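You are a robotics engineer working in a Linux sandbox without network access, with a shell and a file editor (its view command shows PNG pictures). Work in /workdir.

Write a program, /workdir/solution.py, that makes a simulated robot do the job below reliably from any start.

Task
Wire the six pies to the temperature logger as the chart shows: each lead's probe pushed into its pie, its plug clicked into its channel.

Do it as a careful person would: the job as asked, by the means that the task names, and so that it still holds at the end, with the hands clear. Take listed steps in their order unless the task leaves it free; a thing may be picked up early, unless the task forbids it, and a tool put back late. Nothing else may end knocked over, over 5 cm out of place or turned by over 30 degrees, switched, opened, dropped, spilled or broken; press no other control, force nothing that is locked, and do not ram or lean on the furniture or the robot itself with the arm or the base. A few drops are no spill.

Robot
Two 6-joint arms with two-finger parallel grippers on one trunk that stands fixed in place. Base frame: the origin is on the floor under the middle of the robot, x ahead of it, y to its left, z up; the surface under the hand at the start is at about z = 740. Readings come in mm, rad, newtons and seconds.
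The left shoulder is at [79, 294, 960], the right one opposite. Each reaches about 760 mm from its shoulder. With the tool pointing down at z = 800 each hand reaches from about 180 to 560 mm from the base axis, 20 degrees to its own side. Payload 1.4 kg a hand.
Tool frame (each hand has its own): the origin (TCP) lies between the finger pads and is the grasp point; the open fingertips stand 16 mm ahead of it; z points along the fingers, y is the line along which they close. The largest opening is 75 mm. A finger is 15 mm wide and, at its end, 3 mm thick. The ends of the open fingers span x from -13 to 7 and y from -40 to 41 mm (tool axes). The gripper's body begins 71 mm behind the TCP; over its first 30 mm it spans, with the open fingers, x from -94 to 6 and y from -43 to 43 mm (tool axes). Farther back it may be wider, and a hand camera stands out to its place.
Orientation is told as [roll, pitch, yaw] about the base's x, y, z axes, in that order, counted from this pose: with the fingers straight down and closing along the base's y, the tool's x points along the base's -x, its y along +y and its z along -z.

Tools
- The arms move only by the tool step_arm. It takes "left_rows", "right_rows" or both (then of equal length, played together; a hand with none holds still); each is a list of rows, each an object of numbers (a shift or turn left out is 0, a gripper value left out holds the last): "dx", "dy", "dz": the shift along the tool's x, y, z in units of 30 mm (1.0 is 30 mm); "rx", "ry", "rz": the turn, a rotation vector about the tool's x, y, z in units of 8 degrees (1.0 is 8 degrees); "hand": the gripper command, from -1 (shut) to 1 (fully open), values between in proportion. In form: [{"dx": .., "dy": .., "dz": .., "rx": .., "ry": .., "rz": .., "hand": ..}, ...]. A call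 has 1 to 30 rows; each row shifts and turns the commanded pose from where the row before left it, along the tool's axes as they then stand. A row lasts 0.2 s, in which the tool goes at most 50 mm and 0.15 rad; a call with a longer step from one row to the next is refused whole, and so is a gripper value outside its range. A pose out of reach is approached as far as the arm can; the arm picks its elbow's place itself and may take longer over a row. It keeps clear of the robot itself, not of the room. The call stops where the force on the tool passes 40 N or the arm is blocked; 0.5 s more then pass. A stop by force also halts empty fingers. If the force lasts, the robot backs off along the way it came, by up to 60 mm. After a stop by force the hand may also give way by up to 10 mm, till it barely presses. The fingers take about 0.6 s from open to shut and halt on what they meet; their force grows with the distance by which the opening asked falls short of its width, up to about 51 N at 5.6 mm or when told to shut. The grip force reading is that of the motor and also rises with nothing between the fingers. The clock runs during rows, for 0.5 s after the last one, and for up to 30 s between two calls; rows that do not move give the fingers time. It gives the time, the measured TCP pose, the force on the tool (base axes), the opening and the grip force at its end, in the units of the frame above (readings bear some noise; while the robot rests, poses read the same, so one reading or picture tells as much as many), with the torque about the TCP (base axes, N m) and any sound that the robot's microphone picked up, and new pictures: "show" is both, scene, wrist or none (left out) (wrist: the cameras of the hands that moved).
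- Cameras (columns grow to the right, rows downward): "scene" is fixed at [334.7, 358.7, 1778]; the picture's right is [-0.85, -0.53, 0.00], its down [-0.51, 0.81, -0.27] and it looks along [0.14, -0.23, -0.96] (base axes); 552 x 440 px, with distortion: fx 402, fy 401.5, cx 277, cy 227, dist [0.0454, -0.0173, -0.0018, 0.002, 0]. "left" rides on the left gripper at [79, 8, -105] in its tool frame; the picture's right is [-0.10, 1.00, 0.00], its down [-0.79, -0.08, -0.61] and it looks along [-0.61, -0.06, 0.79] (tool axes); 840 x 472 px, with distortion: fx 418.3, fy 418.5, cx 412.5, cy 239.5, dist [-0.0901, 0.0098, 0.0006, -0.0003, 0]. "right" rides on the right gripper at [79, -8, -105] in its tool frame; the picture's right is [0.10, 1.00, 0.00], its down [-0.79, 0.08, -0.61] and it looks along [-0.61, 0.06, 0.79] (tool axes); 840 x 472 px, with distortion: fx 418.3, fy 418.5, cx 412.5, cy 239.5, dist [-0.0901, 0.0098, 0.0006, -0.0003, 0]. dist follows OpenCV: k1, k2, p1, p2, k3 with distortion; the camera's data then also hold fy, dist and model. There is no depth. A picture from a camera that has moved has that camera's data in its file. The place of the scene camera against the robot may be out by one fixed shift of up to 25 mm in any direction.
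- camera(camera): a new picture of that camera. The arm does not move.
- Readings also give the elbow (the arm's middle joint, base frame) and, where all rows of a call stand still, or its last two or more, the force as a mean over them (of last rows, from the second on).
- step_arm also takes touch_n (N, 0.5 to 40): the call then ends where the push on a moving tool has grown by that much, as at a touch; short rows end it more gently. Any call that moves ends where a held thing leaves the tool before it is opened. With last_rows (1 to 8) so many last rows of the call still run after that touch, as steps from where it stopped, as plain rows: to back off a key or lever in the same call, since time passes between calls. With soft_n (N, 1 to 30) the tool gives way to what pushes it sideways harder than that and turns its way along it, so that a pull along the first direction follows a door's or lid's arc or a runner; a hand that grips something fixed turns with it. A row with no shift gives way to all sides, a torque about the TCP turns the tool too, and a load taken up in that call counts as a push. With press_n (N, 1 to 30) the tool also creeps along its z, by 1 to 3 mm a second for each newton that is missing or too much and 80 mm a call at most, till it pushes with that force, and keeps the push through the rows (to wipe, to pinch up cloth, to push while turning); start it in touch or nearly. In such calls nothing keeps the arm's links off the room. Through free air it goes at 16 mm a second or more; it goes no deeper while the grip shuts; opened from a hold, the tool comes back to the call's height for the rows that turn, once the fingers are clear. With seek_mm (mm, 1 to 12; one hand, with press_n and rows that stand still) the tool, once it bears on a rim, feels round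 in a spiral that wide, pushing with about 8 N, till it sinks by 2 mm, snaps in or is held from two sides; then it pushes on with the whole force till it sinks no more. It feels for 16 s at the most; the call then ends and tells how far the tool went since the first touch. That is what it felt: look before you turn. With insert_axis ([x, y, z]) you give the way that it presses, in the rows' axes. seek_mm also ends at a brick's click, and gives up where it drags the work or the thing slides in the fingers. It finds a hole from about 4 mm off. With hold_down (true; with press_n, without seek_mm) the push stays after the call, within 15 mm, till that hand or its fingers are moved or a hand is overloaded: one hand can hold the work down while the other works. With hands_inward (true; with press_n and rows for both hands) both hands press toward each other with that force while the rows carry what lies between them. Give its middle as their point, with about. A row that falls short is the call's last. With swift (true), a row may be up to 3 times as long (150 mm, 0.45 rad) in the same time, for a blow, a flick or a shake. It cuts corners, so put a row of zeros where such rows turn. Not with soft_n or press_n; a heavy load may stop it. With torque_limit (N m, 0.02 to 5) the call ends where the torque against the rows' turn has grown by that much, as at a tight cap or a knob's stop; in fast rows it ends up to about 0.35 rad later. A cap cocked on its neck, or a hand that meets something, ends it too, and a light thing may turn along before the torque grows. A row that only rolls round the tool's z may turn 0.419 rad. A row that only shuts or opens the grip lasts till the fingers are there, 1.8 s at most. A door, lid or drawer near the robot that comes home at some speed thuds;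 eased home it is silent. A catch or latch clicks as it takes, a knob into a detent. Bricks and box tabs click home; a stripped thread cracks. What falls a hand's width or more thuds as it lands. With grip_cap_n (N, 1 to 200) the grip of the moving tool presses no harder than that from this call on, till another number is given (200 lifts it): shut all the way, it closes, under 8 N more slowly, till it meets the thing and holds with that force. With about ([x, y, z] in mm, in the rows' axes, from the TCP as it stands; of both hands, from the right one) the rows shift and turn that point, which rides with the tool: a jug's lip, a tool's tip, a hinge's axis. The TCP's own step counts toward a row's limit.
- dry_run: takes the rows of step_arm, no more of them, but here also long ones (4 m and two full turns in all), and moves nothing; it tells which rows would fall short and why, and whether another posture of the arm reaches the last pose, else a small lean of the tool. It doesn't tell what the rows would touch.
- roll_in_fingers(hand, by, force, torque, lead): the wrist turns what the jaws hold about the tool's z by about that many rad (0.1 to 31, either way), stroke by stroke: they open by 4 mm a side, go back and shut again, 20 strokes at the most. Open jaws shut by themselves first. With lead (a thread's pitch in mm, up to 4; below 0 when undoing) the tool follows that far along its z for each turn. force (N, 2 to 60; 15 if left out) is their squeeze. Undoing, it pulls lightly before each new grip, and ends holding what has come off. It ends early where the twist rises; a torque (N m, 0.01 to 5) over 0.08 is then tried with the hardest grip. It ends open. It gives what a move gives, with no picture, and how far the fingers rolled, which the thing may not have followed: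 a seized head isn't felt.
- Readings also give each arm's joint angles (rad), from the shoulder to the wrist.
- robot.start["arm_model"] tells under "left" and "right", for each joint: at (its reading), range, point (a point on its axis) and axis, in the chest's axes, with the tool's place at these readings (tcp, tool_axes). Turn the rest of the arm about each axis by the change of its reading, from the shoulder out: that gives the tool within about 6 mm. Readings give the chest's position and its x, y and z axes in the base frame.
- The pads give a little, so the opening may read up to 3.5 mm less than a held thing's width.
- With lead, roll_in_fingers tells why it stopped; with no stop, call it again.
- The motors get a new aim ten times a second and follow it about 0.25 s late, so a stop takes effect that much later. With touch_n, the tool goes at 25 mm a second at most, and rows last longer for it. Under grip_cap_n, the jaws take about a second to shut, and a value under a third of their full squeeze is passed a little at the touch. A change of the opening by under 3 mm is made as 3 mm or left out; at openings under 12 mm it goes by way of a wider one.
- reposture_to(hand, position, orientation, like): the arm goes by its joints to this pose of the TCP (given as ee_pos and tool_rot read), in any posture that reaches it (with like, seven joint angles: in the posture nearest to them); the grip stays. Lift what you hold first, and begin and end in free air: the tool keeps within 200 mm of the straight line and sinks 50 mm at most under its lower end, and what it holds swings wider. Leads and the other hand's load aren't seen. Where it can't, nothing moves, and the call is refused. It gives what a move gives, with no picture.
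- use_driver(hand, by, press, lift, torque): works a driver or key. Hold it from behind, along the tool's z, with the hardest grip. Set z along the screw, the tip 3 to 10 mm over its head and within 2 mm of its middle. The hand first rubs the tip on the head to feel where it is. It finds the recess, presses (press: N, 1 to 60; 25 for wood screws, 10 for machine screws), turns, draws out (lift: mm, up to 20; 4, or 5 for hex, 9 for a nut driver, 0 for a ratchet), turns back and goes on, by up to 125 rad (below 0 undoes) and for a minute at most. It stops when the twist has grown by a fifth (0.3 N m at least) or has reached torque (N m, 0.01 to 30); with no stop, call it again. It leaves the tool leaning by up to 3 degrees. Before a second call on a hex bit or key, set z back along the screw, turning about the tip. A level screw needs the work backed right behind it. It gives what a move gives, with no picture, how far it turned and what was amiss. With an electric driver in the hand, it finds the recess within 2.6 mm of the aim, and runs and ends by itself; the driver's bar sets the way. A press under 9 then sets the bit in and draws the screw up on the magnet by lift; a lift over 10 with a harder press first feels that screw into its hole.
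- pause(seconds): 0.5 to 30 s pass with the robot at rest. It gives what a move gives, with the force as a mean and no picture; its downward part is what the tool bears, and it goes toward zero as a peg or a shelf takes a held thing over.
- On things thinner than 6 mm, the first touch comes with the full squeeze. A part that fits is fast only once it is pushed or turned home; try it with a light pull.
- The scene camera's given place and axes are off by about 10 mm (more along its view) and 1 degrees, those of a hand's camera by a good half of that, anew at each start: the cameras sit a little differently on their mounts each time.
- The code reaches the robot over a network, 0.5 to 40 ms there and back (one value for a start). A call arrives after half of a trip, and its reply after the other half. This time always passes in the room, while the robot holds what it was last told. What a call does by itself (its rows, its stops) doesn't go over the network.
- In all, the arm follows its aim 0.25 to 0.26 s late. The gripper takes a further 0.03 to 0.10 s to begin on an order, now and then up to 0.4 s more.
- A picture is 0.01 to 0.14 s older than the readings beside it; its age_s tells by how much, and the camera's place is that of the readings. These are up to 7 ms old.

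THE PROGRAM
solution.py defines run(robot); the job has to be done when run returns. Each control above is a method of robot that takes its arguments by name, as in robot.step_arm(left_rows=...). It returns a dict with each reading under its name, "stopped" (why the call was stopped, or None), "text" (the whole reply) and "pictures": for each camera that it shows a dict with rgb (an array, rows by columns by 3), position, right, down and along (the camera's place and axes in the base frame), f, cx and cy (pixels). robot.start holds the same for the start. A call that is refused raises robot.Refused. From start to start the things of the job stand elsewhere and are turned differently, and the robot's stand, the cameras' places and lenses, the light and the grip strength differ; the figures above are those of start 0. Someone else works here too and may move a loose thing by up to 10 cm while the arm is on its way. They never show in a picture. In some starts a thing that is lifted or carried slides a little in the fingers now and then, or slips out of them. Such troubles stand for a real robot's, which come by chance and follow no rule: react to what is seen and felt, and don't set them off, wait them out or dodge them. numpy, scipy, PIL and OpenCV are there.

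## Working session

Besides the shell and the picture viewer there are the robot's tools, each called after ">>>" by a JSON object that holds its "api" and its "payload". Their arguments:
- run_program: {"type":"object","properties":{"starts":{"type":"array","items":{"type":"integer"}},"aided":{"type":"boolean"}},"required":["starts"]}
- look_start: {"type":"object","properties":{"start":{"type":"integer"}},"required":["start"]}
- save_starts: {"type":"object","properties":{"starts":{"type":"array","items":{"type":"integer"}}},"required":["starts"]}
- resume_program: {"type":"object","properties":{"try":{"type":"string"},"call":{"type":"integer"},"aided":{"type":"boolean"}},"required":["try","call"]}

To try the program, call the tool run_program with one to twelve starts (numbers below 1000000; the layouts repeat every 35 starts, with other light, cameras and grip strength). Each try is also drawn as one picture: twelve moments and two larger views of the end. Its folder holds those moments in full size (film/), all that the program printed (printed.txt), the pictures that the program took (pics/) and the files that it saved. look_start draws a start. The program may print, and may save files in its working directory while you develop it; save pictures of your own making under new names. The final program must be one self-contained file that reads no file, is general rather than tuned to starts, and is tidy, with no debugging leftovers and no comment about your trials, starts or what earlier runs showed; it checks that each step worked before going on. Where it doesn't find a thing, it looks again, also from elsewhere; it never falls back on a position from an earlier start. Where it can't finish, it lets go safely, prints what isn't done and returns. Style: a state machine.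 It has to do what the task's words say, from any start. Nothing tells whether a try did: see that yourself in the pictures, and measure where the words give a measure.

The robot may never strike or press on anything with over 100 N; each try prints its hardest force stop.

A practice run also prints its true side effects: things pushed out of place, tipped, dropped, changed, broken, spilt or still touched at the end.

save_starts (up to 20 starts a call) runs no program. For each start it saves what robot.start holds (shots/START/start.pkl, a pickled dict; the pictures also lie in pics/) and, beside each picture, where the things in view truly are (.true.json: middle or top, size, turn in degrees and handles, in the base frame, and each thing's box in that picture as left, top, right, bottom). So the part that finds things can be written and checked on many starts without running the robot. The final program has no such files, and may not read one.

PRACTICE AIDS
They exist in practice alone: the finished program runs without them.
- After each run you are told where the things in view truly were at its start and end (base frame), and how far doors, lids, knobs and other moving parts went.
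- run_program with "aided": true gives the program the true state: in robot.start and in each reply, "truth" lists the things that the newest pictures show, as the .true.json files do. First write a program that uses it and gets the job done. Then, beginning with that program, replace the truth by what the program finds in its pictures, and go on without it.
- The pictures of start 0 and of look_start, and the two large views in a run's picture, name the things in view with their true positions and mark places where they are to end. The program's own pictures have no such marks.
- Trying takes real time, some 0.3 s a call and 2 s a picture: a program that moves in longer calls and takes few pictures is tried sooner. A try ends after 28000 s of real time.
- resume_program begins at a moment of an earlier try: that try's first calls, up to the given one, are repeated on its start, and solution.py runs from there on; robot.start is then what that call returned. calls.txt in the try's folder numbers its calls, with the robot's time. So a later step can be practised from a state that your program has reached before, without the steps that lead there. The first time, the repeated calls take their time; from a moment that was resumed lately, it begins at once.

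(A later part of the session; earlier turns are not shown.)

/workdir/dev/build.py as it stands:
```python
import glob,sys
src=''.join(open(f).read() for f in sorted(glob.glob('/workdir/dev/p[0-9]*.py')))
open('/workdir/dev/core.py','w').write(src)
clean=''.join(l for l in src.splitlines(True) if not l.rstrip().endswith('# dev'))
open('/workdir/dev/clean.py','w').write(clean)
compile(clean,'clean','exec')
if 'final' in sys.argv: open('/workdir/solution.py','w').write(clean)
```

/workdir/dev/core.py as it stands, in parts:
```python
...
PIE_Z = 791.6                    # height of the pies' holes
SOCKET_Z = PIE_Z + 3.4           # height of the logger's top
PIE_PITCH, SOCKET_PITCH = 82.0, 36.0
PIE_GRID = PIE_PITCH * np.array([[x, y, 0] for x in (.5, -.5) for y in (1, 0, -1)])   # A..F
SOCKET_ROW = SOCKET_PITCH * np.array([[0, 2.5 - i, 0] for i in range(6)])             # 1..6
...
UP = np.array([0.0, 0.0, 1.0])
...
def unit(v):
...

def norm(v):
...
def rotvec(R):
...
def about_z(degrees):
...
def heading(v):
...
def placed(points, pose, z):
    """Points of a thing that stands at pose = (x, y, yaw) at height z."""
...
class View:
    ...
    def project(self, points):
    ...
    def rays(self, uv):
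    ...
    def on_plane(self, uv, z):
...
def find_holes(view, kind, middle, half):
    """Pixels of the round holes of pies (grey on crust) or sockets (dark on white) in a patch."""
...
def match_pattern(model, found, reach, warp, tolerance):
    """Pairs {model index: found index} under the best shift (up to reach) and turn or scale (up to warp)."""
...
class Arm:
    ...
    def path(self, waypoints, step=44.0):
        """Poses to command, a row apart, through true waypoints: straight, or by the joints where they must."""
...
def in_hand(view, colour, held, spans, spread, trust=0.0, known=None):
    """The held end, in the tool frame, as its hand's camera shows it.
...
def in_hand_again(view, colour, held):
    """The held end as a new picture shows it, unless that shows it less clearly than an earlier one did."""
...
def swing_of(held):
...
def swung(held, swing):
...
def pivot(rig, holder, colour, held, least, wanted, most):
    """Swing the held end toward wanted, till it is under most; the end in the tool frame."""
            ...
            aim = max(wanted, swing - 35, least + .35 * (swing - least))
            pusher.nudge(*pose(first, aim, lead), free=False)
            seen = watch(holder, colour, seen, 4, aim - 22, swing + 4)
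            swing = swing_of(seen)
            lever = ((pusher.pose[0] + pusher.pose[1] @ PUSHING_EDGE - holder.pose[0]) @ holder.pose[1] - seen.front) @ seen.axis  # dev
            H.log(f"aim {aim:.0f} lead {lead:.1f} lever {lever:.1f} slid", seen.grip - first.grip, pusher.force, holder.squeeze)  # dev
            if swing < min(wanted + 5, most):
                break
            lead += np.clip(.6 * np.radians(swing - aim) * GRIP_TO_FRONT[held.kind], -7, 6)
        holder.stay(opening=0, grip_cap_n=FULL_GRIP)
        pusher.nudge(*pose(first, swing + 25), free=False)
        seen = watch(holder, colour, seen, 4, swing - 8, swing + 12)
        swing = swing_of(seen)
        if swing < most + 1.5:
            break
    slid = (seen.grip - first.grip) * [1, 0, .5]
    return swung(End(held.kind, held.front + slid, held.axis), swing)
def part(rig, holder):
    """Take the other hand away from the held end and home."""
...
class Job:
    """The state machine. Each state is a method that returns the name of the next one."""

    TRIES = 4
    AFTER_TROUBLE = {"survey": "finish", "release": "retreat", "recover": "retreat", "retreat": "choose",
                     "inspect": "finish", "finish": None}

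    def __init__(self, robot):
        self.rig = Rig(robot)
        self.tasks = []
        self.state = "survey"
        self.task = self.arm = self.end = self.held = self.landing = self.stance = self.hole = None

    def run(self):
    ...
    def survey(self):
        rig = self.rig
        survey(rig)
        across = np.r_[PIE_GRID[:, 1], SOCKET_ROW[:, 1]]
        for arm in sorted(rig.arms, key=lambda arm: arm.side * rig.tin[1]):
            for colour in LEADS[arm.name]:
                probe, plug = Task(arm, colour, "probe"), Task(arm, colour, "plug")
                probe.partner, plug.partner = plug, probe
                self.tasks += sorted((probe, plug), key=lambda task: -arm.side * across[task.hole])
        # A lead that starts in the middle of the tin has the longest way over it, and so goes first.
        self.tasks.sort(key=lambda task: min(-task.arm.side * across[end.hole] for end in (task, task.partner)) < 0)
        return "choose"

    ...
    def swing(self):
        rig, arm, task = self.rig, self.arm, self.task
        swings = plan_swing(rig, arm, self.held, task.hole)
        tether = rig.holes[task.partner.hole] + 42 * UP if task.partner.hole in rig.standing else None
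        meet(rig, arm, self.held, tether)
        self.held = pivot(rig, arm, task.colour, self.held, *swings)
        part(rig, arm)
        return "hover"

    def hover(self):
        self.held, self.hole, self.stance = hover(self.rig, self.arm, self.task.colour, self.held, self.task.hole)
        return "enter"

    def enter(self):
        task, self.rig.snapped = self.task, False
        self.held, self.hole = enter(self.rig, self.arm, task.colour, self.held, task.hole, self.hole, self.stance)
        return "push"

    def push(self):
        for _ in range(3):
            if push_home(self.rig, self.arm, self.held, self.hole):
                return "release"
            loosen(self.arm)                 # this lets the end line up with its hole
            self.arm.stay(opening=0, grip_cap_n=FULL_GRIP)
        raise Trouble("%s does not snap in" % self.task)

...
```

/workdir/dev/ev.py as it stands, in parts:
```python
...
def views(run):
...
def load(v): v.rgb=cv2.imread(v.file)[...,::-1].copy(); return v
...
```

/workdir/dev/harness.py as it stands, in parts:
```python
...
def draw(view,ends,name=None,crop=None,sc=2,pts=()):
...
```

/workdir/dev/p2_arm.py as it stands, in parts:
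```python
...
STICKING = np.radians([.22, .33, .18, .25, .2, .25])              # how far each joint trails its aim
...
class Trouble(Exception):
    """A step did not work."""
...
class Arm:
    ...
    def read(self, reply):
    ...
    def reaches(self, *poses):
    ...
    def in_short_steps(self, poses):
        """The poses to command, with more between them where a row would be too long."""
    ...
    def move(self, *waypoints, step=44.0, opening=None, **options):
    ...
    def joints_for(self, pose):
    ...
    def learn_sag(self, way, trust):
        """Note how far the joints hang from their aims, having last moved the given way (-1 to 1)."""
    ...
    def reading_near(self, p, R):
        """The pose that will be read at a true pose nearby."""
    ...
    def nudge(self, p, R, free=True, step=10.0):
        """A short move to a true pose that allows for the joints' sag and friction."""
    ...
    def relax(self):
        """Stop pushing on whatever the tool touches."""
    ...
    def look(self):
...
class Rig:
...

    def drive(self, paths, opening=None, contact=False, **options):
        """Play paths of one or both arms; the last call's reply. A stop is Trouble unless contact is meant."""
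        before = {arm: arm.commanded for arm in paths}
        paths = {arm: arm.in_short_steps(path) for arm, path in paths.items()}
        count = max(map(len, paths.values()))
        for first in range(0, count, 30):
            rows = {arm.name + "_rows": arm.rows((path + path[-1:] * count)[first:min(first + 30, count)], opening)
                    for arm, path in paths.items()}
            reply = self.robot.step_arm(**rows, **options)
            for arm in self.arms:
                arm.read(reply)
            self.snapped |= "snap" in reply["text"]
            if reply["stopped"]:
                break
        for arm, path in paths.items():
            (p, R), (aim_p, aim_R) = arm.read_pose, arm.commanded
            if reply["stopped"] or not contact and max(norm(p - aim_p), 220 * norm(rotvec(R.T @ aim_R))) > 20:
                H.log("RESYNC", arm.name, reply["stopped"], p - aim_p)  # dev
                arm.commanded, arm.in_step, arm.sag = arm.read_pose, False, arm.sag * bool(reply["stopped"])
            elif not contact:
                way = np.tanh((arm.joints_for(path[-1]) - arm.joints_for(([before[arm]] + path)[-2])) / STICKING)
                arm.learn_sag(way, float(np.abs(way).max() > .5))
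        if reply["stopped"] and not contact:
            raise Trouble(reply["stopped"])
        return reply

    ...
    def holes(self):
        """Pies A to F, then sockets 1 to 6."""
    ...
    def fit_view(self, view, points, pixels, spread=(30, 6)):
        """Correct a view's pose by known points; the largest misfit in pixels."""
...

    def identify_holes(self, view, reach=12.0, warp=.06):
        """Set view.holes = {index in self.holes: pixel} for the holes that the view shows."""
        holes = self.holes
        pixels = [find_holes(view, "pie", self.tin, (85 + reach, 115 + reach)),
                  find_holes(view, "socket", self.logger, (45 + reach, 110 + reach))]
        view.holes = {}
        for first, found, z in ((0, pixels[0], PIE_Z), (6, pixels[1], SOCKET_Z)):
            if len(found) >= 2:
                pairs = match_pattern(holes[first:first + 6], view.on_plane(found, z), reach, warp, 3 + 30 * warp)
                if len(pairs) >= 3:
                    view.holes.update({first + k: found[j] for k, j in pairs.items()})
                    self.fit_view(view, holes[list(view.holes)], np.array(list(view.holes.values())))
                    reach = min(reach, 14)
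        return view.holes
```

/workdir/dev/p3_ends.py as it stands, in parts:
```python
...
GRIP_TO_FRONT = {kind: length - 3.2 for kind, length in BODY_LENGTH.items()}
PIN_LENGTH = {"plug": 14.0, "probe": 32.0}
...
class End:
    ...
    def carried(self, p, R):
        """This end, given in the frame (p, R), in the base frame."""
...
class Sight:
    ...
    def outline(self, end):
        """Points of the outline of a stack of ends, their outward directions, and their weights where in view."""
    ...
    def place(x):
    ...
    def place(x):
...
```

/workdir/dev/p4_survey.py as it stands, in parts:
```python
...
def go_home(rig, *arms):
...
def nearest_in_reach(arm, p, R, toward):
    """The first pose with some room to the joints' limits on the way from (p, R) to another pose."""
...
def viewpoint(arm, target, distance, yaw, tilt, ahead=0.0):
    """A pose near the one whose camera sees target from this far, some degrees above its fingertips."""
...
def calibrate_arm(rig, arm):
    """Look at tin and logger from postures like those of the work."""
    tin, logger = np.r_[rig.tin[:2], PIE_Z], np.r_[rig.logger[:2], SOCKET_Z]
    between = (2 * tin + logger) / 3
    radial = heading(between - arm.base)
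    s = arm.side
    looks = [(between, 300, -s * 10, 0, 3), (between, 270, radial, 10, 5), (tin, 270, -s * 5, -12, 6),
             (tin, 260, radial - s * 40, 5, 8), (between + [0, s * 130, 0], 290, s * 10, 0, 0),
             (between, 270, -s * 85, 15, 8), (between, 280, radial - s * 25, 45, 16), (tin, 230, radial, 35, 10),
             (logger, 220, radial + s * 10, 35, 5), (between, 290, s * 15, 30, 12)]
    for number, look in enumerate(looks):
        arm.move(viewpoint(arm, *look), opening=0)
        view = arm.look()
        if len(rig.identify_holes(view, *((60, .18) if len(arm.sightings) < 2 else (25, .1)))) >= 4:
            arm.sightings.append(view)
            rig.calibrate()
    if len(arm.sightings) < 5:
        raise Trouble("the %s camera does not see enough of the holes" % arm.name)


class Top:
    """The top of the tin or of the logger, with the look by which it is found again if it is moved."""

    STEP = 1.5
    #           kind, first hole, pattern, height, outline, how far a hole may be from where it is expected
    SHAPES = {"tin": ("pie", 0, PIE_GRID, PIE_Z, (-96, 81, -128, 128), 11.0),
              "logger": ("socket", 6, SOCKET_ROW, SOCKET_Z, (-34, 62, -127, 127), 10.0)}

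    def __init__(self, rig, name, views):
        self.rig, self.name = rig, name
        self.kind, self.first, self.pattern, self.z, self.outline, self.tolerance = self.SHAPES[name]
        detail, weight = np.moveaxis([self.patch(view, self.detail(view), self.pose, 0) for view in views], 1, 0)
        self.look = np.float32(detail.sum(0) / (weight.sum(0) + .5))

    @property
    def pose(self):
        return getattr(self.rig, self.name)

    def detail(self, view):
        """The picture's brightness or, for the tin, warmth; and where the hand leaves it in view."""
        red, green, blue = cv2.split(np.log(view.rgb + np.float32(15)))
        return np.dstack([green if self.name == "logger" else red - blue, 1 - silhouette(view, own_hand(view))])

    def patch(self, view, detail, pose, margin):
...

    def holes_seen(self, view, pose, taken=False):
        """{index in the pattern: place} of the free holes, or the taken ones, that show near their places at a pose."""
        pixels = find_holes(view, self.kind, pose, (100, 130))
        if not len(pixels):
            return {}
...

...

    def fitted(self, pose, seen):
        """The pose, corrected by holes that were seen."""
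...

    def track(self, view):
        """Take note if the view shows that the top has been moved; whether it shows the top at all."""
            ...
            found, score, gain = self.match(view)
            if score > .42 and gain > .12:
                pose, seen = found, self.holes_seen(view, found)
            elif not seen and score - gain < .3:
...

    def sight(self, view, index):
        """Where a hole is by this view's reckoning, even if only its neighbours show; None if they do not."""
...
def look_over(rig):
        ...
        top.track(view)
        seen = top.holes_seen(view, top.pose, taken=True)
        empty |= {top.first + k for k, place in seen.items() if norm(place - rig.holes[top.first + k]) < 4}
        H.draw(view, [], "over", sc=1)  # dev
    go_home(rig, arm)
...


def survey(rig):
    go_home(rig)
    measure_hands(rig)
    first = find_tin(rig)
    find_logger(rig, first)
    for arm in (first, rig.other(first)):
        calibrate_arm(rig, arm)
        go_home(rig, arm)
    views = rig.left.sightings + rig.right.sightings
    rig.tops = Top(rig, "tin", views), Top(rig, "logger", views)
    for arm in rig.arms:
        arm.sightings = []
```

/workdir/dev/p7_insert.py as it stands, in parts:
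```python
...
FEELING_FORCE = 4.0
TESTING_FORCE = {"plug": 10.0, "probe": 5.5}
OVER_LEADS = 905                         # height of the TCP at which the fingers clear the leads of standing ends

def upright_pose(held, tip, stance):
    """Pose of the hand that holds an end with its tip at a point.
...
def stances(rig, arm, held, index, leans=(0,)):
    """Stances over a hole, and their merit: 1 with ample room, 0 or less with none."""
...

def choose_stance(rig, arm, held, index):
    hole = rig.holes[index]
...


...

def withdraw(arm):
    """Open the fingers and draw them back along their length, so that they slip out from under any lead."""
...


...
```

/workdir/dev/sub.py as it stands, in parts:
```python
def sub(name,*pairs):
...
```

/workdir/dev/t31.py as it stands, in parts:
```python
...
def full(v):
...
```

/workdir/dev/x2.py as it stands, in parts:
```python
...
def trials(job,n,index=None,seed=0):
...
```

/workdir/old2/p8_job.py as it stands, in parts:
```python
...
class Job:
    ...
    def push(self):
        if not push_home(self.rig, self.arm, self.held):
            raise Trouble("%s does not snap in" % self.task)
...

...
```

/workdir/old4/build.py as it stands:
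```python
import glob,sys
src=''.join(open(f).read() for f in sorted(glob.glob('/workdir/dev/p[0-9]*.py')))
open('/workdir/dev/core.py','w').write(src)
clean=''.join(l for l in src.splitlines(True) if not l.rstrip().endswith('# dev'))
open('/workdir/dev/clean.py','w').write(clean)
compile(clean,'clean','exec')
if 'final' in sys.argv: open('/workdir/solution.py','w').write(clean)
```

```bash
cd /workdir; ls runs/027_start41/dbg | awk -F_ '$1>=525 && $1<=660' | tr '\n' ' '; python3 - <<'E'
import sys; sys.path.insert(0,'dev')
from ev import *
for r,ns in (('027_start41',(529,541,544,578)),('027_start48',range(120,170))):
  for v in views(r):
    if v.n in ns and ('41' in r or 'pick' in v.tag or 'seek' in v.tag or 'hover' in v.tag): 
        load(v); cv2.imwrite(f'tmp/w{r[-2:]}_{v.n}.png',(255*(v.rgb[...,::-1]/255.)**.7).astype(np.uint8)); print(r,v.n,v.tag)
E
```

```text
0527_ends.png 0529_ends.png 0532_refit.png 0534_refit.png 0538_refit.png 0541_hand.png 0544_watch.png 0548_watch.png 0550_watch.png 0552_watch.png 0554_watch.png 0556_watch.png 0558_watch.png 0561_watch.png 0565_watch.png 0567_watch.png 0569_watch.png 0571_watch.png 0574_watch.png 0578_hand.png 0580_aim.png 0580_hand.png 0587_miss.png 0590_aim.png 0590_hand.png 0613_left.png 0616_ends.png 0618_ends.png 0621_refit.png 0623_refit.png 0628_refit.png 0631_hand.png 0634_watch.png 0638_watch.png 0640_watch.png 0642_watch.png 0644_watch.png 0646_watch.png 0649_watch.png 0653_hand.png 0655_aim.png 0655_hand.png 027_start41 529 green_plug_seek
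027_start41 541 green_plug_pick
027_start41 544 green_plug_swing
027_start41 578 green_plug_hover
027_start48 133 black_plug_seek
027_start48 135 black_plug_seek
027_start48 140 black_plug_pick
027_start48 144 black_plug_pick
027_start48 147 black_plug_pick
027_start48 165 black_plug_hover
```

```bash
cd /workdir; python3 dev/mont.py tmp/m.png 2 0.9 tmp/w41_{529,541,544}.png tmp/w48_{135,147,165}.png
```

```text
(no output)
```

View /workdir/tmp/m.png

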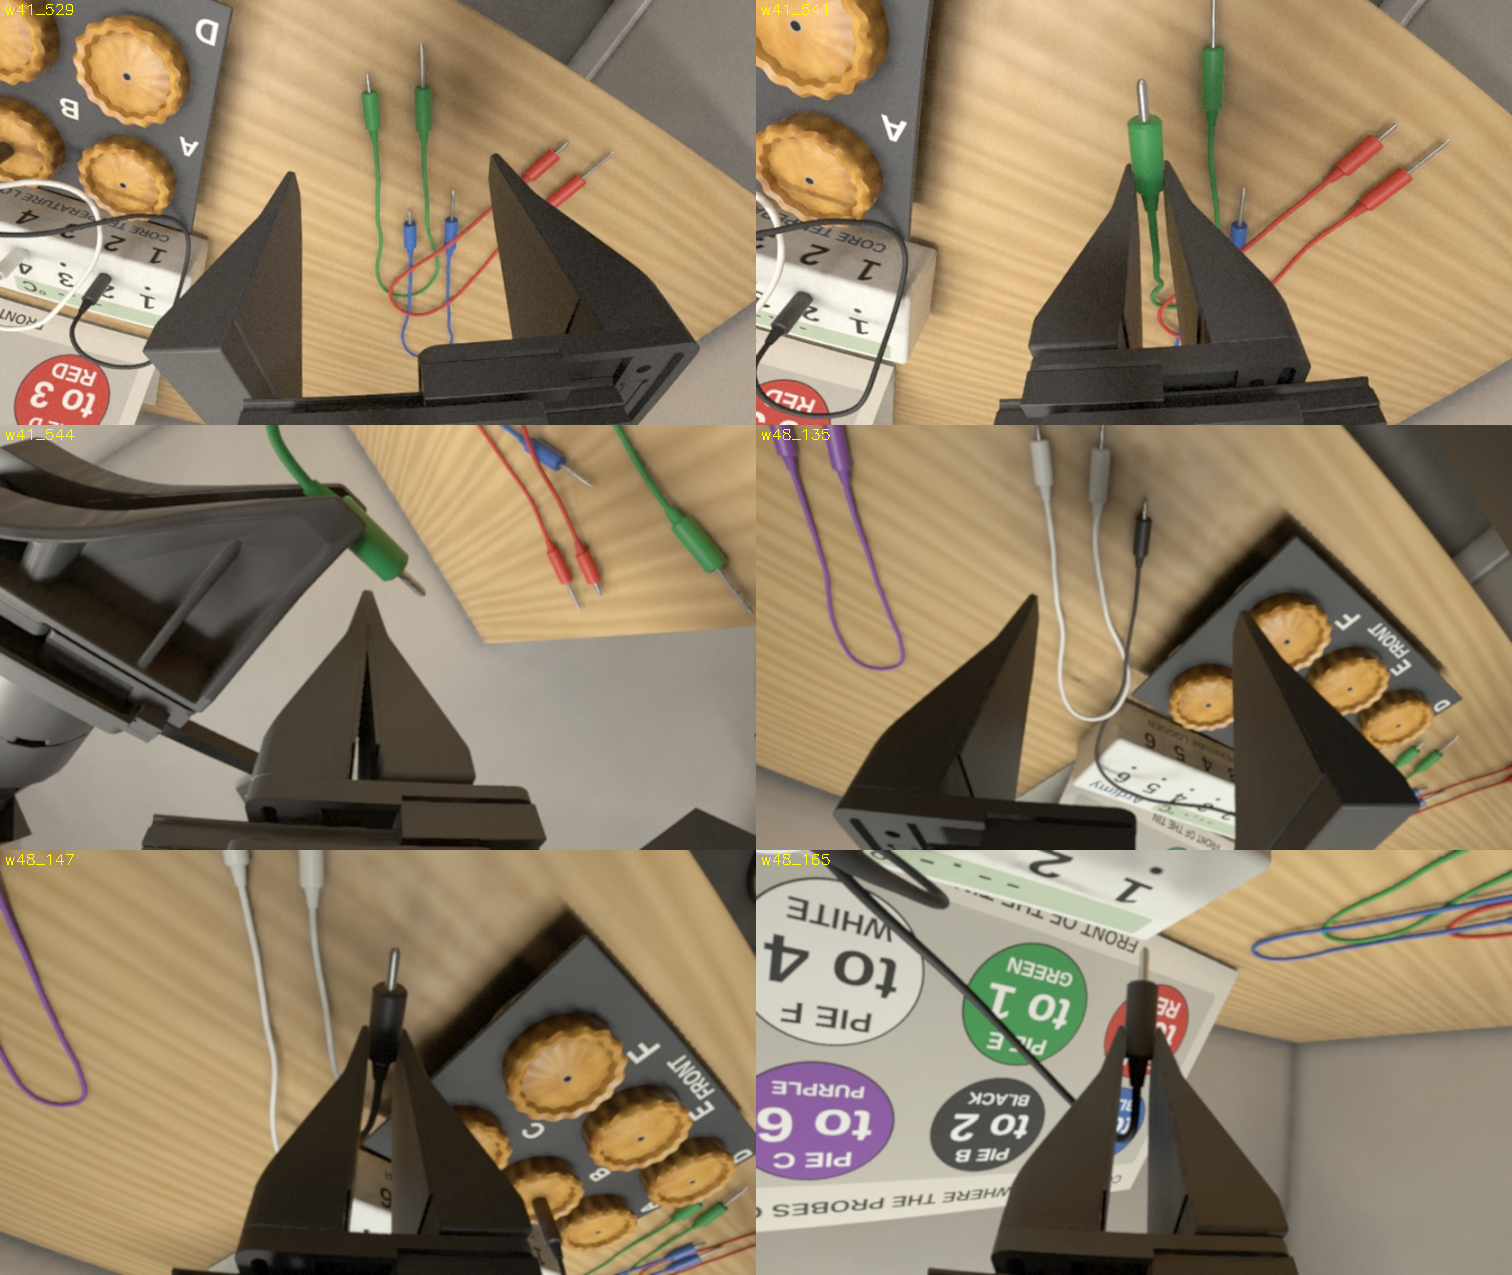

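```bash
cd /workdir; cat dev/sub.py; cat > tmp/e1.py <<'E'
import sys; sys.path.insert(0,'/workdir/dev')
from sub import *
s=open('/workdir/dev/p7_insert.py').read()
a=s.index('def choose_stance('); b=s.index('def withdraw(')
new='''def choose_stance(rig, arm, held, index, tried):
    """The best stance over a hole, if possible one that differs from those that were tried."""
    hole = rig.holes[index]
    options, merit = stances(rig, arm, held, index, leans=(0, -2.5, 2.5, -4.5, 4.5))
    worn = sum(np.abs(options[:, 0] - stance[0]) < 15 for stance in tried)
    for k in np.argsort(.6 * worn - merit)[:20]:
        H.log("stance", options[k], f"merit {merit[k]:.2f}")  # dev
        heights = 26, -PIN_LENGTH[held.kind] - 15
        if merit[k] > -.8 and arm.reaches(*(upright_pose(held, hole + height * UP, options[k]) for height in heights)):
            return options[k]
    raise Trouble("the hand has no room over the hole")


def hover(rig, arm, held, index, tried):
    """Bring the held end upright over its hole, wherever that is now; the hole's place and the stance."""
    top, moved = rig.tops[index // 6], True
    low = np.interp(swing_of(held), (42, 54), (26, 16))      # any higher, the hole would be out of the picture
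    for _ in range(4):
        hole, stance = rig.holes[index], choose_stance(rig, arm, held, index, tried)
        nearer = hole - 60 * unit((hole - arm.base) * [1, 1, 0])
        over = lambda height: nearest_in_reach(arm, *upright_pose(held, hole + height * UP, stance),
                                               upright_pose(swung(held, 55), nearer + height * UP, stance))
        if rig.standing:
            arm.move(over(80), over(50), over(low))
        else:
            p, R = arm.pose          # a low way drags the lead's other end least
            arm.move(nearest_in_reach(arm, np.r_[p[:2], over(26)[0][2]], R, over(26)), over(26), over(low))
        view = arm.look()
        seen = top.sight(view, index)
        if seen is not None or not moved or top.holes_seen(view, top.pose, within=4):
            return hole if seen is None else seen, stance
        arm.move(over(80), viewpoint(arm, np.r_[top.pose[:2], top.z], 290, stance[0], 15, ahead=14))
        if not top.track(arm.look()):
            raise Trouble("the %s is not where it was" % top.name)
        moved = norm(rig.holes[index] - hole) > 5
    raise Trouble("the %s keeps moving" % top.name)


def tip_of(arm, held):
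    return held.carried(*arm.pose).tip


def lift_off(arm, height):
    """Read positions that take the tool straight up to a height."""
    p = arm.read_pose[0]
    return np.array([p] + [np.r_[p[:2], height]] * 2)


def touch_down(arm, held, p, R):
    """Set the tip down at a read pose and lean on it lightly.

    It comes in from one side each time, so that the joints' friction and play act alike."""
    way_in = np.array([[-4, 5, 9], [-4, 5, 9], [0, 0, 6], [0, 0, 3], [0, 0, 0], [0, 0, -3], [0, 0, -3]])
    way_in = p + way_in @ about_z(heading(p - arm.base)).T
    arm.press((np.vstack([lift_off(arm, p[2] + 9), way_in]), R), np.zeros(3))
    arm.press(arm.read_pose, [-FEELING_FORCE * UP] * 2, held.tip)


def brush_aside(arm, p, R):
    """Take the tip round a read pose, just above the top, so that no lead stays where the body would pinch it."""
    radii = np.r_[5, 8, np.full(9, 12), 6]
    circle = radii[:, None] * about_z(heading(arm.read_pose[0] - p) + 45 * np.arange(len(radii)))[..., 0]
    arm.press((np.r_[p[:2], arm.read_pose[0][2] + 2] + circle, R), np.zeros(3))


def is_caught(arm, held):
    """Whether the tip stays put when it is pushed to either side with hardly any weight on it."""
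    p, R = arm.read_pose
    for sign, limit in ((1, 9), (-1, 13)):
        before = arm.read_pose[0]
        arm.press((p, R), [3 * sign * R[:, 1] - 1.5 * UP] * 2, held.tip)
        H.log("caught", f"{abs((arm.read_pose[0] - before) @ R[:, 1]):.1f}", arm.read_pose[0] - p, arm.force)  # dev
        if abs((arm.read_pose[0] - before) @ R[:, 1]) > limit:
            return False
    arm.press((p, R), [-FEELING_FORCE * UP] * 2, held.tip)
    return True


def works_in(arm, held, level, miss):
    """Stir the tip toward a hole close by and push on it; whether it sinks below the top's level and is held there."""
    down, depth = -FEELING_FORCE * UP, lambda: level - tip_of(arm, held)[2]
    p, R = arm.read_pose
    if depth() < 5:
        sideways = np.r_[np.linspace(1.2, 2.2, 8), 0][:, None] * about_z(45 * np.arange(9))[..., 0]
        arm.press((p + np.clip(miss, -2, 2), R), down + sideways, held.tip)
        H.log("stir", f"{depth():.1f}", arm.read_pose[0] - p, arm.force)  # dev
    if depth() < 1:
        return False
    p, R = arm.read_pose
    arm.press((p - 2.5 * UP, R), [-TESTING_FORCE[held.kind] * UP] * 3, held.tip)
    H.log("sink", f"{depth():.1f}", arm.force)  # dev
    return arm.rig.snapped or depth() > 4.5 and is_caught(arm, held)


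def enter(rig, arm, colour, held, index, hole, stance):
    """Try to bring the tip of the held end into its hole; the end in the tool frame, and whether it is in.

    The tip is first set down just beyond the hole, where the camera sees both on one level.
    Each further touch is aimed by what the last one missed."""
    top = rig.tops[index // 6]
    arm.nudge(*upright_pose(held, hole + 13 * UP, stance))
    view = arm.look()
    held, seen = in_hand_again(view, colour, held), top.sight(view, index)
    hole = hole if seen is None else seen
    H.draw(view, [held.carried(*arm.pose)], "aim", 130, 2, [hole])  # dev
    axes, level = about_z(heading(hole - view.pos)), hole[2]
    p, R = arm.reading_near(*upright_pose(held, hole, stance))
    for count, offset in enumerate(TOUCHES @ axes.T):
        touch_down(arm, held, p + offset, R)
        view = arm.look()
        held = in_hand_again(view, colour, held)
        tip = tip_of(arm, held)
        seen = top.hole_near(view, index, tip - offset)
        miss = -offset if seen is None else np.clip(seen - tip, -10, 10)
        ahead, aside, _ = miss @ axes
        H.log("touch", count, f"miss {ahead:.1f} {aside:.1f} seen {seen is not None} depth {level - tip[2]:.1f} by reading", (hole - tip) @ axes, arm.force)  # dev
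        H.draw(view, [held.carried(*arm.pose)], "touch", 130, 2, [tip + miss])  # dev
        if seen is not None and (ahead < -3 or abs(aside) > 2.5):
            level = tip[2]
        elif works_in(arm, held, level, miss):
            return held, True
        p = p + offset + miss + np.clip(tip[2] - hole[2], -5, 5) * (count == 0) * UP / 2
        if count == 0 and rig.standing and level - tip_of(arm, held)[2] < 3:
            brush_aside(arm, p, R)
    arm.press((lift_off(arm, p[2] + 15), R), np.zeros(3))
    return held, False


def push_home(rig, arm, held):
    """Push an entered end straight down, harder and harder, until it snaps in and once more; whether it did."""
    p, R = arm.read_pose

    def press(force, ahead):
        reply = arm.press((np.r_[p[:2], arm.read_pose[0][2] - ahead], R), [-force * UP] * 3, held.tip)
        H.log("press", force, f"depth {(PIE_Z if held.kind == 'probe' else SOCKET_Z) - tip_of(arm, held)[2]:.1f}", arm.read_pose[0] - p, arm.force, reply["stopped"], rig.snapped)  # dev
        return not reply["stopped"] and norm((arm.read_pose[0] - p)[:2]) < 5 + force / 5

    for force in range(8 if held.kind == "probe" else 12, 37, 4):
        if not press(force, 3 if force < 10 else 2):
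            break
        if rig.snapped:
            press(min(force + 4, max(force, 24)), 2)
            break
    if force > 12 and arm.force[2] > force / 2:
        press(force / 2, 0)
    press(4, 0)
    arm.relax()
    return rig.snapped


'''
s=s[:a]+new+s[b:]
s=s.replace('''OVER_LEADS = 905 ''','''# Where the tip is set down, one touch after the other: beyond the hole as the camera sees it, and to its side.
TOUCHES = np.array([[5, 0, 0], [0, 0, 0], [0, 0, 0], [-1.5, 0, 0], [1.5, 0, 0], [-3, 1, 0], [3, -1, 0]])
OVER_LEADS = 905 ''')
open('/workdir/dev/p7_insert.py','w').write(s)

s=open('/workdir/dev/p4_survey.py').read()
a=s.index('    def holes_seen('); b=s.index('    def fitted(')
s=s[:a]+'''    def holes_seen(self, view, pose, taken=False, within=10.5):
        """{index in the pattern: place} of the free holes, or the taken ones, that show near their places at a pose."""
        pixels = find_holes(view, self.kind, pose, (100, 130))
        if not len(pixels):
            return {}
        sought = [k for k in range(6) if (self.first + k in self.rig.standing) == taken]
        offsets = view.on_plane(pixels, self.z) - placed(self.pattern, pose, self.z)[sought, None]
        nearest = {k: row[norm(row).argmin()] for k, row in zip(sought, offsets) if norm(row).min() < within}
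        return {k: placed(self.pattern[k], pose, self.z) + offset for k, offset in nearest.items()}

    def hole_near(self, view, index, place):
        """Where, level with a place at which it is expected, a view shows a hole or its neighbours put it; else None."""
        pixels = find_holes(view, self.kind, place, (25, 25))
        gaps = norm(np.cross(view.rays(pixels), place - view.pos)) if len(pixels) else np.array([np.inf])
        if gaps.min() < 5.5:
            return view.on_plane(pixels[gaps.argmin()], place[2])
        seen = self.sight(view, index)
        return None if seen is None else view.on_plane(view.project(seen), place[2])

'''+s[b:]
open('/workdir/dev/p4_survey.py','w').write(s)
sub('p4','''    #           kind, first hole, pattern, height, outline, how far a hole may be from where it is expected
    SHAPES = {"tin": ("pie", 0, PIE_GRID, PIE_Z, (-96, 81, -128, 128), 11.0),
              "logger": ("socket", 6, SOCKET_ROW, SOCKET_Z, (-34, 62, -127, 127), 10.0)}''','''    # The kind of hole, the index of the first, their pattern, the height and the outline.
    SHAPES = {"tin": ("pie", 0, PIE_GRID, PIE_Z, (-96, 81, -128, 128)),
              "logger": ("socket", 6, SOCKET_ROW, SOCKET_Z, (-34, 62, -127, 127))}''',
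'self.z, self.outline, self.tolerance = ','self.z, self.outline = ','gain > .12','gain > .22',
'''        seen = top.holes_seen(view, top.pose, taken=True)
        empty |= {top.first + k for k, place in seen.items() if norm(place - rig.holes[top.first + k]) < 4}
''','''        empty |= {top.first + k for k in top.holes_seen(view, top.pose, taken=True, within=4)}
''','for number, look in enumerate(looks):','for look in looks:',
'''    views = rig.left.sightings + rig.right.sightings
''','''    if not rig.row_is_known():
        raise Trouble("the sockets are never seen all together")
    views = rig.left.sightings + rig.right.sightings
''','''def survey(rig):
    go_home(rig)
''','''def survey(rig):
    """Find tin and logger, and calibrate both arms on them."""
    for arm in rig.arms:
        arm.sightings = []
    go_home(rig)
''','''    for arm in rig.arms:
        arm.sightings = []
''' if False else 'rig.tops = Top(rig, "tin", views), Top(rig, "logger", views)\n    for arm in rig.arms:\n        arm.sightings = []\n','rig.tops = Top(rig, "tin", views), Top(rig, "logger", views)\n    for arm in rig.arms: arm.sightings = []  # dev\n')

s=open('/workdir/dev/p2_arm.py').read()
a=s.index('    def identify_holes(')
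s=s[:a]+'''    def row_is_known(self):
        return any(max(view.holes) > 5 for arm in self.arms for view in arm.sightings)

    def identify_holes(self, view, reach, warp):
        """Set view.holes = {index in self.holes: pixel} for the holes that the view shows.

        A part of the row of sockets counts only where it cannot be mistaken for another part."""
        holes, view.holes = self.holes, {}
        for first, kind, half in ((0, "pie", (85, 115)), (6, "socket", (45, 110))):
            pattern, pairs = holes[first:first + 6], {}
            pixels = find_holes(view, kind, pattern.mean(0), np.add(half, max(reach, 25)))
            if len(pixels) >= 3:
                pairs = match_pattern(pattern, view.on_plane(pixels, pattern[0, 2]), reach, warp, 3 + 30 * warp)
            if len(pairs) >= (3 if kind == "pie" or reach < SOCKET_PITCH / 2 else 6):
                view.holes.update({first + k: pixels[j] for k, j in pairs.items()})
                self.fit_view(view, holes[list(view.holes)], np.array(list(view.holes.values())))
                reach = 14
            reach = reach if self.row_is_known() else 60
        return view.holes
'''
a=s.index('    def drive('); b=s.index('    @property\n    def holes(')
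s=s[:a]+'''    def drive(self, paths, opening=None, contact=False, resume=True, **options):
        """Play paths of one or both arms; the last call's reply.

        Unless contact is meant, a stop is Trouble, and a call that ends early for another reason is resumed once."""
        before = {arm: arm.commanded for arm in paths}
        paths = {arm: arm.in_short_steps(path) for arm, path in paths.items()}
        count = min(max(map(len, paths.values())), 30)
        rows = {arm.name + "_rows": arm.rows((path + path[-1:] * count)[:count], opening) for arm, path in paths.items()}
        reply = self.robot.step_arm(**rows, **options)
        for arm in self.arms:
            arm.read(reply)
        self.snapped |= "snap" in reply["text"]
        rest, fell_short = {}, False
        for arm, path in paths.items():
            (p, R), played = arm.read_pose, [before[arm]] + path[:count]
            gaps = [max(norm(p - aim_p), 220 * norm(rotvec(R.T @ aim_R))) for aim_p, aim_R in played]
            rest[arm] = path[count:]
            if reply["stopped"] or not contact and gaps[-1] > 20:
                H.log("RESYNC", arm.name, reply["stopped"], p - played[-1][0], [l for l in reply["text"].split("\\n") if "[" not in l and "width" not in l and "force:" not in l])  # dev
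                arm.commanded, arm.in_step, arm.sag = arm.read_pose, False, arm.sag * bool(reply["stopped"])
                rest[arm], fell_short = path[np.argmin(gaps):] * resume, True
            elif not contact:
                way = np.tanh((arm.joints_for(played[-1]) - arm.joints_for(played[-2])) / STICKING)
                arm.learn_sag(way, float(np.abs(way).max() > .5))
        if reply["stopped"] and not contact:
            raise Trouble(reply["stopped"])
        rest = {arm: path for arm, path in rest.items() if path and not reply["stopped"]}
        return self.drive(rest, opening, contact, resume and not fell_short, **options) if rest else reply

'''+s[b:]
open('/workdir/dev/p2_arm.py','w').write(s)

sub('p6','''            lead += np.clip(.6 * np.radians(swing - aim) * GRIP_TO_FRONT[held.kind], -7, 6)''','''            lead = min(lead + np.clip(.6 * np.radians(swing - aim) * GRIP_TO_FRONT[held.kind], -7, 6), 26)''')
sub('p8','''        self.task = self.arm = self.end = self.held = self.landing = self.stance = self.hole = None
''','''        self.surveys = 0
        self.task = self.arm = self.end = self.held = self.landing = self.hole = None
        self.stances = []                    # those tried with the end that is held
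''','''AFTER_TROUBLE = {"survey": "finish", ''','''AFTER_TROUBLE = {"survey": "survey", ''',
'''        rig = self.rig
        survey(rig)
''','''        rig, self.surveys = self.rig, self.surveys + 1
        if self.surveys > 2:
            return "finish"
        survey(rig)
''','''        self.held = pivot(rig, arm, task.colour, self.held, *swings)
        part(rig, arm)
        return "hover"
''','''        self.held = pivot(rig, arm, task.colour, self.held, *swings)
        part(rig, arm)
        self.held = in_hand(arm.look(), task.colour, self.held, (6, 3, 1, 0, 1), (4, 2.5, 2, .7, 2), trust=.5)
        self.stances = []
        return "hover"
''','''        self.held, self.hole, self.stance = hover(self.rig, self.arm, self.task.colour, self.held, self.task.hole)
''','''        self.hole, stance = hover(self.rig, self.arm, self.held, self.task.hole, self.stances)
        self.stances.append(stance)
''','''        self.held, self.hole = enter(self.rig, self.arm, task.colour, self.held, task.hole, self.hole, self.stance)
        return "push"
''','''        self.held, entered = enter(self.rig, self.arm, task.colour, self.held, task.hole, self.hole, self.stances[-1])
        if not entered and len(self.stances) == 3:
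            raise Trouble("%s does not find its hole" % task)
        return "push" if entered else "hover"
''','push_home(self.rig, self.arm, self.held, self.hole)','push_home(self.rig, self.arm, self.held)')
E
python3 tmp/e1.py && python3 dev/build.py && sed -n '/^class End/,/^def /p' dev/p3_ends.py | head -50; tail -c 300 dev/p4_survey.py
```

```text
def sub(name,*pairs):
    import glob
    f=glob.glob(f'/workdir/dev/{name}_*.py')[0]; s=open(f).read()
    for a,b in zip(pairs[::2],pairs[1::2]):
        assert s.count(a)==1,(name,s.count(a),a)
        s=s.replace(a,b)
    open(f,'w').write(s)
def fn(name,func,new):
    """replace a whole top-level function or method"""
    import glob,re
    f=glob.glob(f'/workdir/dev/{name}_*.py')[0]; s=open(f).read()
    m=re.search(r'^( *)def '+func+r'\(',s,re.M); ind=m.group(1)
    e=re.search(r'\n\n+(?= {0,%d}[^ \n])'%len(ind),s[m.start():])
    end=m.start()+e.start() if e else len(s.rstrip('\n'))
    open(f,'w').write(s[:m.start()]+new.strip('\n')+s[end:])
class End:
    """A probe or plug: the middle of its body's front face, and the direction in which its pin points."""

    def __init__(self, kind, front, axis):
        self.kind, self.front, self.axis = kind, front, axis

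    def along(self, distance):
        return self.front + np.multiply.outer(distance, self.axis)

    @property
    def tip(self):
        return self.along(PIN_LENGTH[self.kind])

    @property
    def middle(self):
        return self.along(-BODY_LENGTH[self.kind] / 2)

    @property
    def grip(self):
        return self.along(-GRIP_TO_FRONT[self.kind])

    @property
    def raised(self):
        """How much higher its middle is than when it lies level, if it rests on the table with its rear up."""
        sine, half = -self.axis[..., 2], BODY_LENGTH[self.kind] / 2
        cosine = np.sqrt(1 - sine ** 2)
        on_tip = (half + PIN_LENGTH[self.kind]) * sine + PIN_RADIUS[self.kind] * cosine
        return np.maximum(half * sine + BODY_RADIUS * cosine, on_tip) - BODY_RADIUS

    def carried(self, p, R):
        """This end, given in the frame (p, R), in the base frame."""
        return End(self.kind, p + turn(R, self.front), turn(R, self.axis))

    def strip(self, view, along, across):
        """Points beside the axis, as a camera sees it."""
        points = self.along(along)
        return points + np.asarray(across)[..., None] * unit(np.cross(points - view.pos, self.axis))


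def outline_of(kind):
ig, arm)
        go_home(rig, arm)
    if not rig.row_is_known():
        raise Trouble("the sockets are never seen all together")
    views = rig.left.sightings + rig.right.sightings
    rig.tops = Top(rig, "tin", views), Top(rig, "logger", views)
    for arm in rig.arms: arm.sightings = []  # dev
```

```bash
cd /workdir; python3 - <<'E'
import sys; sys.path.insert(0,'/workdir/dev')
from sub import *
sub('p7',' + np.clip(tip[2] - hole[2], -5, 5) * (count == 0) * UP / 2','')
E
python3 dev/build.py; cat > solution.py <<'E'
import sys; sys.path.insert(0,'/workdir/dev')
from x2 import *
def run(robot):
    job=H.load('027_start35/ck/97_black_probe_enter.pkl',robot)
    job.rig.standing={11}
    trials(job,4)
E
```

```text
(no output)
```

>>> {"api": "resume_program", "payload": {"try": "027_start35", "call": 97, "aided": true}}

```text
start 35: the program ran to its end; ended at 180 s after 102 calls; force stops 0; side effects: lg black lead probe is still touched; lg black lead is still touched; picture: runs/030_start35/film.png
truly, at the start (base frame, mm): red lead middle [533.0, 528.0, 743.0]; red probe middle [404.0, 489.0, 746.0], turned -65.0 degrees; red plug middle [426.0, 457.0, 746.0], turned -65.0 degrees; blue lead middle [609.0, 324.0, 743.0]; blue probe middle [493.0, 390.0, 746.0], turned -112.0 degrees; blue plug middle [485.0, 353.0, 746.0], turned -112.0 degrees; green lead middle [584.0, 234.0, 743.0]; green probe middle [461.0, 289.0, 746.0], turned -106.0 degrees; green plug middle [457.0, 250.0, 746.0], turned -106.0 degrees; black lead middle [498.0, -160.0, 743.0]; black probe middle [372.0, -112.0, 746.0], turned -103.0 degrees; black plug middle [370.0, -150.0, 746.0], turned -103.0 degrees; white lead middle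 [580.0, -225.0, 743.0]; white probe middle [446.0, -222.0, 746.0], turned -83.0 degrees; white plug middle [456.0, -260.0, 746.0], turned -83.0 degrees; purple lead middle [537.0, -385.0, 743.0]
truly, at the end (base frame, mm): red lead middle [533.0, 528.0, 743.0]; red probe middle [404.0, 489.0, 746.0], turned -65.0 degrees; red plug middle [426.0, 457.0, 746.0], turned -65.0 degrees; blue lead middle [609.0, 324.0, 743.0]; blue probe middle [493.0, 390.0, 746.0], turned -112.0 degrees; blue plug middle [485.0, 353.0, 746.0], turned -112.0 degrees; green lead middle [584.0, 234.0, 743.0]; green probe middle [461.0, 289.0, 746.0], turned -106.0 degrees; green plug middle [457.0, 250.0, 746.0], turned -106.0 degrees; black lead middle [497.0, 20.0, 813.0]; black probe middle [467.0, 72.0, 853.0], turned -59.0 degrees; black plug middle [396.0, -120.0, 749.0], turned -17.0 degrees; white lead middle [580.0, -225.0, 743.0]; white probe middle [446.0, -222.0, 746.0], turned -83.0 degrees; white plug middle [456.0, -260.0, 746.0], turned -83.0 degrees; purple lead middle [537.0, -385.0, 743.0]
```

```bash
cd /workdir; cut -c1-190 runs/030_start35/log.txt | grep -v "in hand\|holes 1"; cat runs/030_start35/printed.txt
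```

```text
[97 94] TRIAL 0 1
[98 96] nudge right asked 15.8 left [-1.2  3.4  2.8] F [4.2 3.5 0.4]
[103 99] touch 0 miss -3.2 2.6 seen True depth -2.7 by reading [-4.7  0.6 -2.7] [-1.1 -0.2  2. ]
[108 106] touch 1 miss 2.3 -0.0 seen True depth 5.8 by reading [ 1.4 -3.6  3.2] [-1.9 -1.2  0.6]
[110 107] sink 11.4 [-0.3  0.3  1.3]
[112 108] caught 4.3 [-2.8  3.2  0.7] [ 0.8 -1.6  2.3]
[114 109] caught 6.3 [ 2.  -0.9  0.3] [-1.3  3.3  2.4]
[117 110] RESULT True 15s [467.0, 77.0, 819.0] 2 False
[119 112] nudge right asked 12.0 left [-1.7 -2.1  0.4] F [ 0.8  0.3 -1.4]
[120 113] nudge right asked 13.7 left [0.3 1.4 1.2] F [-0.6  0.7 -1.4]
[121 114] nudge right asked 16.2 left [1.8 0.5 1. ] F [ 0.5 -0.2 -2.9]
[122 115] TRIAL 1 1
[123 116] nudge right asked 12.3 left [-0.9 -0.1 -5.3] F [-0.4 -0.3 -0.2]
[128 120] touch 0 miss -7.0 -2.2 seen True depth -0.7 by reading [-6.9  2.1 -0.7] [-0.2 -0.4  6.9]
[133 126] touch 1 miss 7.5 -0.2 seen True depth 4.6 by reading [-1.2  4.1  3.9] [2.2 1.5 1.4]
[135 129] stir 9.6 [ 0.5  1.2 -5.2] [0.4 1.3 2.1]
[137 130] sink 11.1 [-0.2 -0.2  4.9]
[139 131] caught 3.6 [-2.4  2.6  1.4] [ 0.3 -3.7 -0.8]
[141 132] caught 6.5 [ 2.7 -1.5  1.2] [-1.7  2.7  2.9]
[144 133] RESULT True 18s [467.0, 78.0, 817.0] 2 False
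[146 135] nudge right asked 12.0 left [-0.2 -0.3  6.6] F [ 1.   0.7 -0.9]
[147 136] nudge right asked 19.6 left [1.2 0.1 3.6] F [ 0.2  0.3 -1.4]
[148 137] nudge right asked 18.7 left [ 2.8 -1.2  3.7] F [-0.2  0.5 -0.5]
[149 138] TRIAL 2 1
[150 140] nudge right asked 11.6 left [ 0.4  0.7 -3.1] F [-3.9 -2.5  0.4]
[155 143] touch 0 miss -5.1 -1.2 seen True depth -0.4 by reading [-5.1  3.  -0.4] [-5.2 -4.4  2.6]
[160 150] touch 1 miss 3.2 0.1 seen True depth 5.0 by reading [-2.6  2.6  4.6] [-0.4 -0.9  0. ]
[162 151] sink 11.8 [-0.2  0.2  3.5]
[164 152] caught 3.2 [-1.8  2.7  0.8] [ 1.1 -2.7  1.8]
[166 153] caught 6.3 [ 3.  -1.4  0.9] [0.7 3.8 1.4]
[169 154] RESULT True 16s [467.0, 78.0, 819.0] 2 False
[171 156] nudge right asked 12.0 left [-0.4 -2.1  3.2] F [ 0.9 -0.2 -1.5]
[172 157] nudge right asked 16.4 left [0.6 0.4 3.3] F [-0.5 -0.2 -0.4]
[173 158] nudge right asked 18.4 left [ 1.7 -0.6  3.2] F [ 0.1 -0.5 -1. ]
[174 159] TRIAL 3 1
[175 160] nudge right asked 17.2 left [0.9 3.4 1.7] F [-3.3 -3.   0.6]
[180 164] touch 0 miss -3.3 -2.6 seen True depth -2.0 by reading [-4.6 -1.3 -2. ] [2.  1.7 4.6]
[185 170] touch 1 miss 11.7 0.2 seen True depth 8.2 by reading [0.6 1.  6.3] [4.3 3.7 0.8]
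[187 172] sink 18.6 [-6.3 -4.8  2.1]
[189 172] caught 4.0 [-2.6  3.   0.9] [-0.5 -4.8 -1.1]
[191 174] caught 6.6 [ 2.5 -1.2  0.9] [-2.1  1.6  3.3]
[194 174] RESULT True 16s [469.0, 79.0, 812.0] 1 False
[196 177] nudge right asked 12.0 left [ 0.8 -0.7  7.1] F [-0.1  0.1 -1.1]
[197 178] nudge right asked 20.1 left [ 0.5 -0.9  6.3] F [-0.2  0.1 -0.9]
[198 179] nudge right asked 21.3 left [ 1.  -1.4  4. ] F [ 0.5  0.6 -1.1]
```

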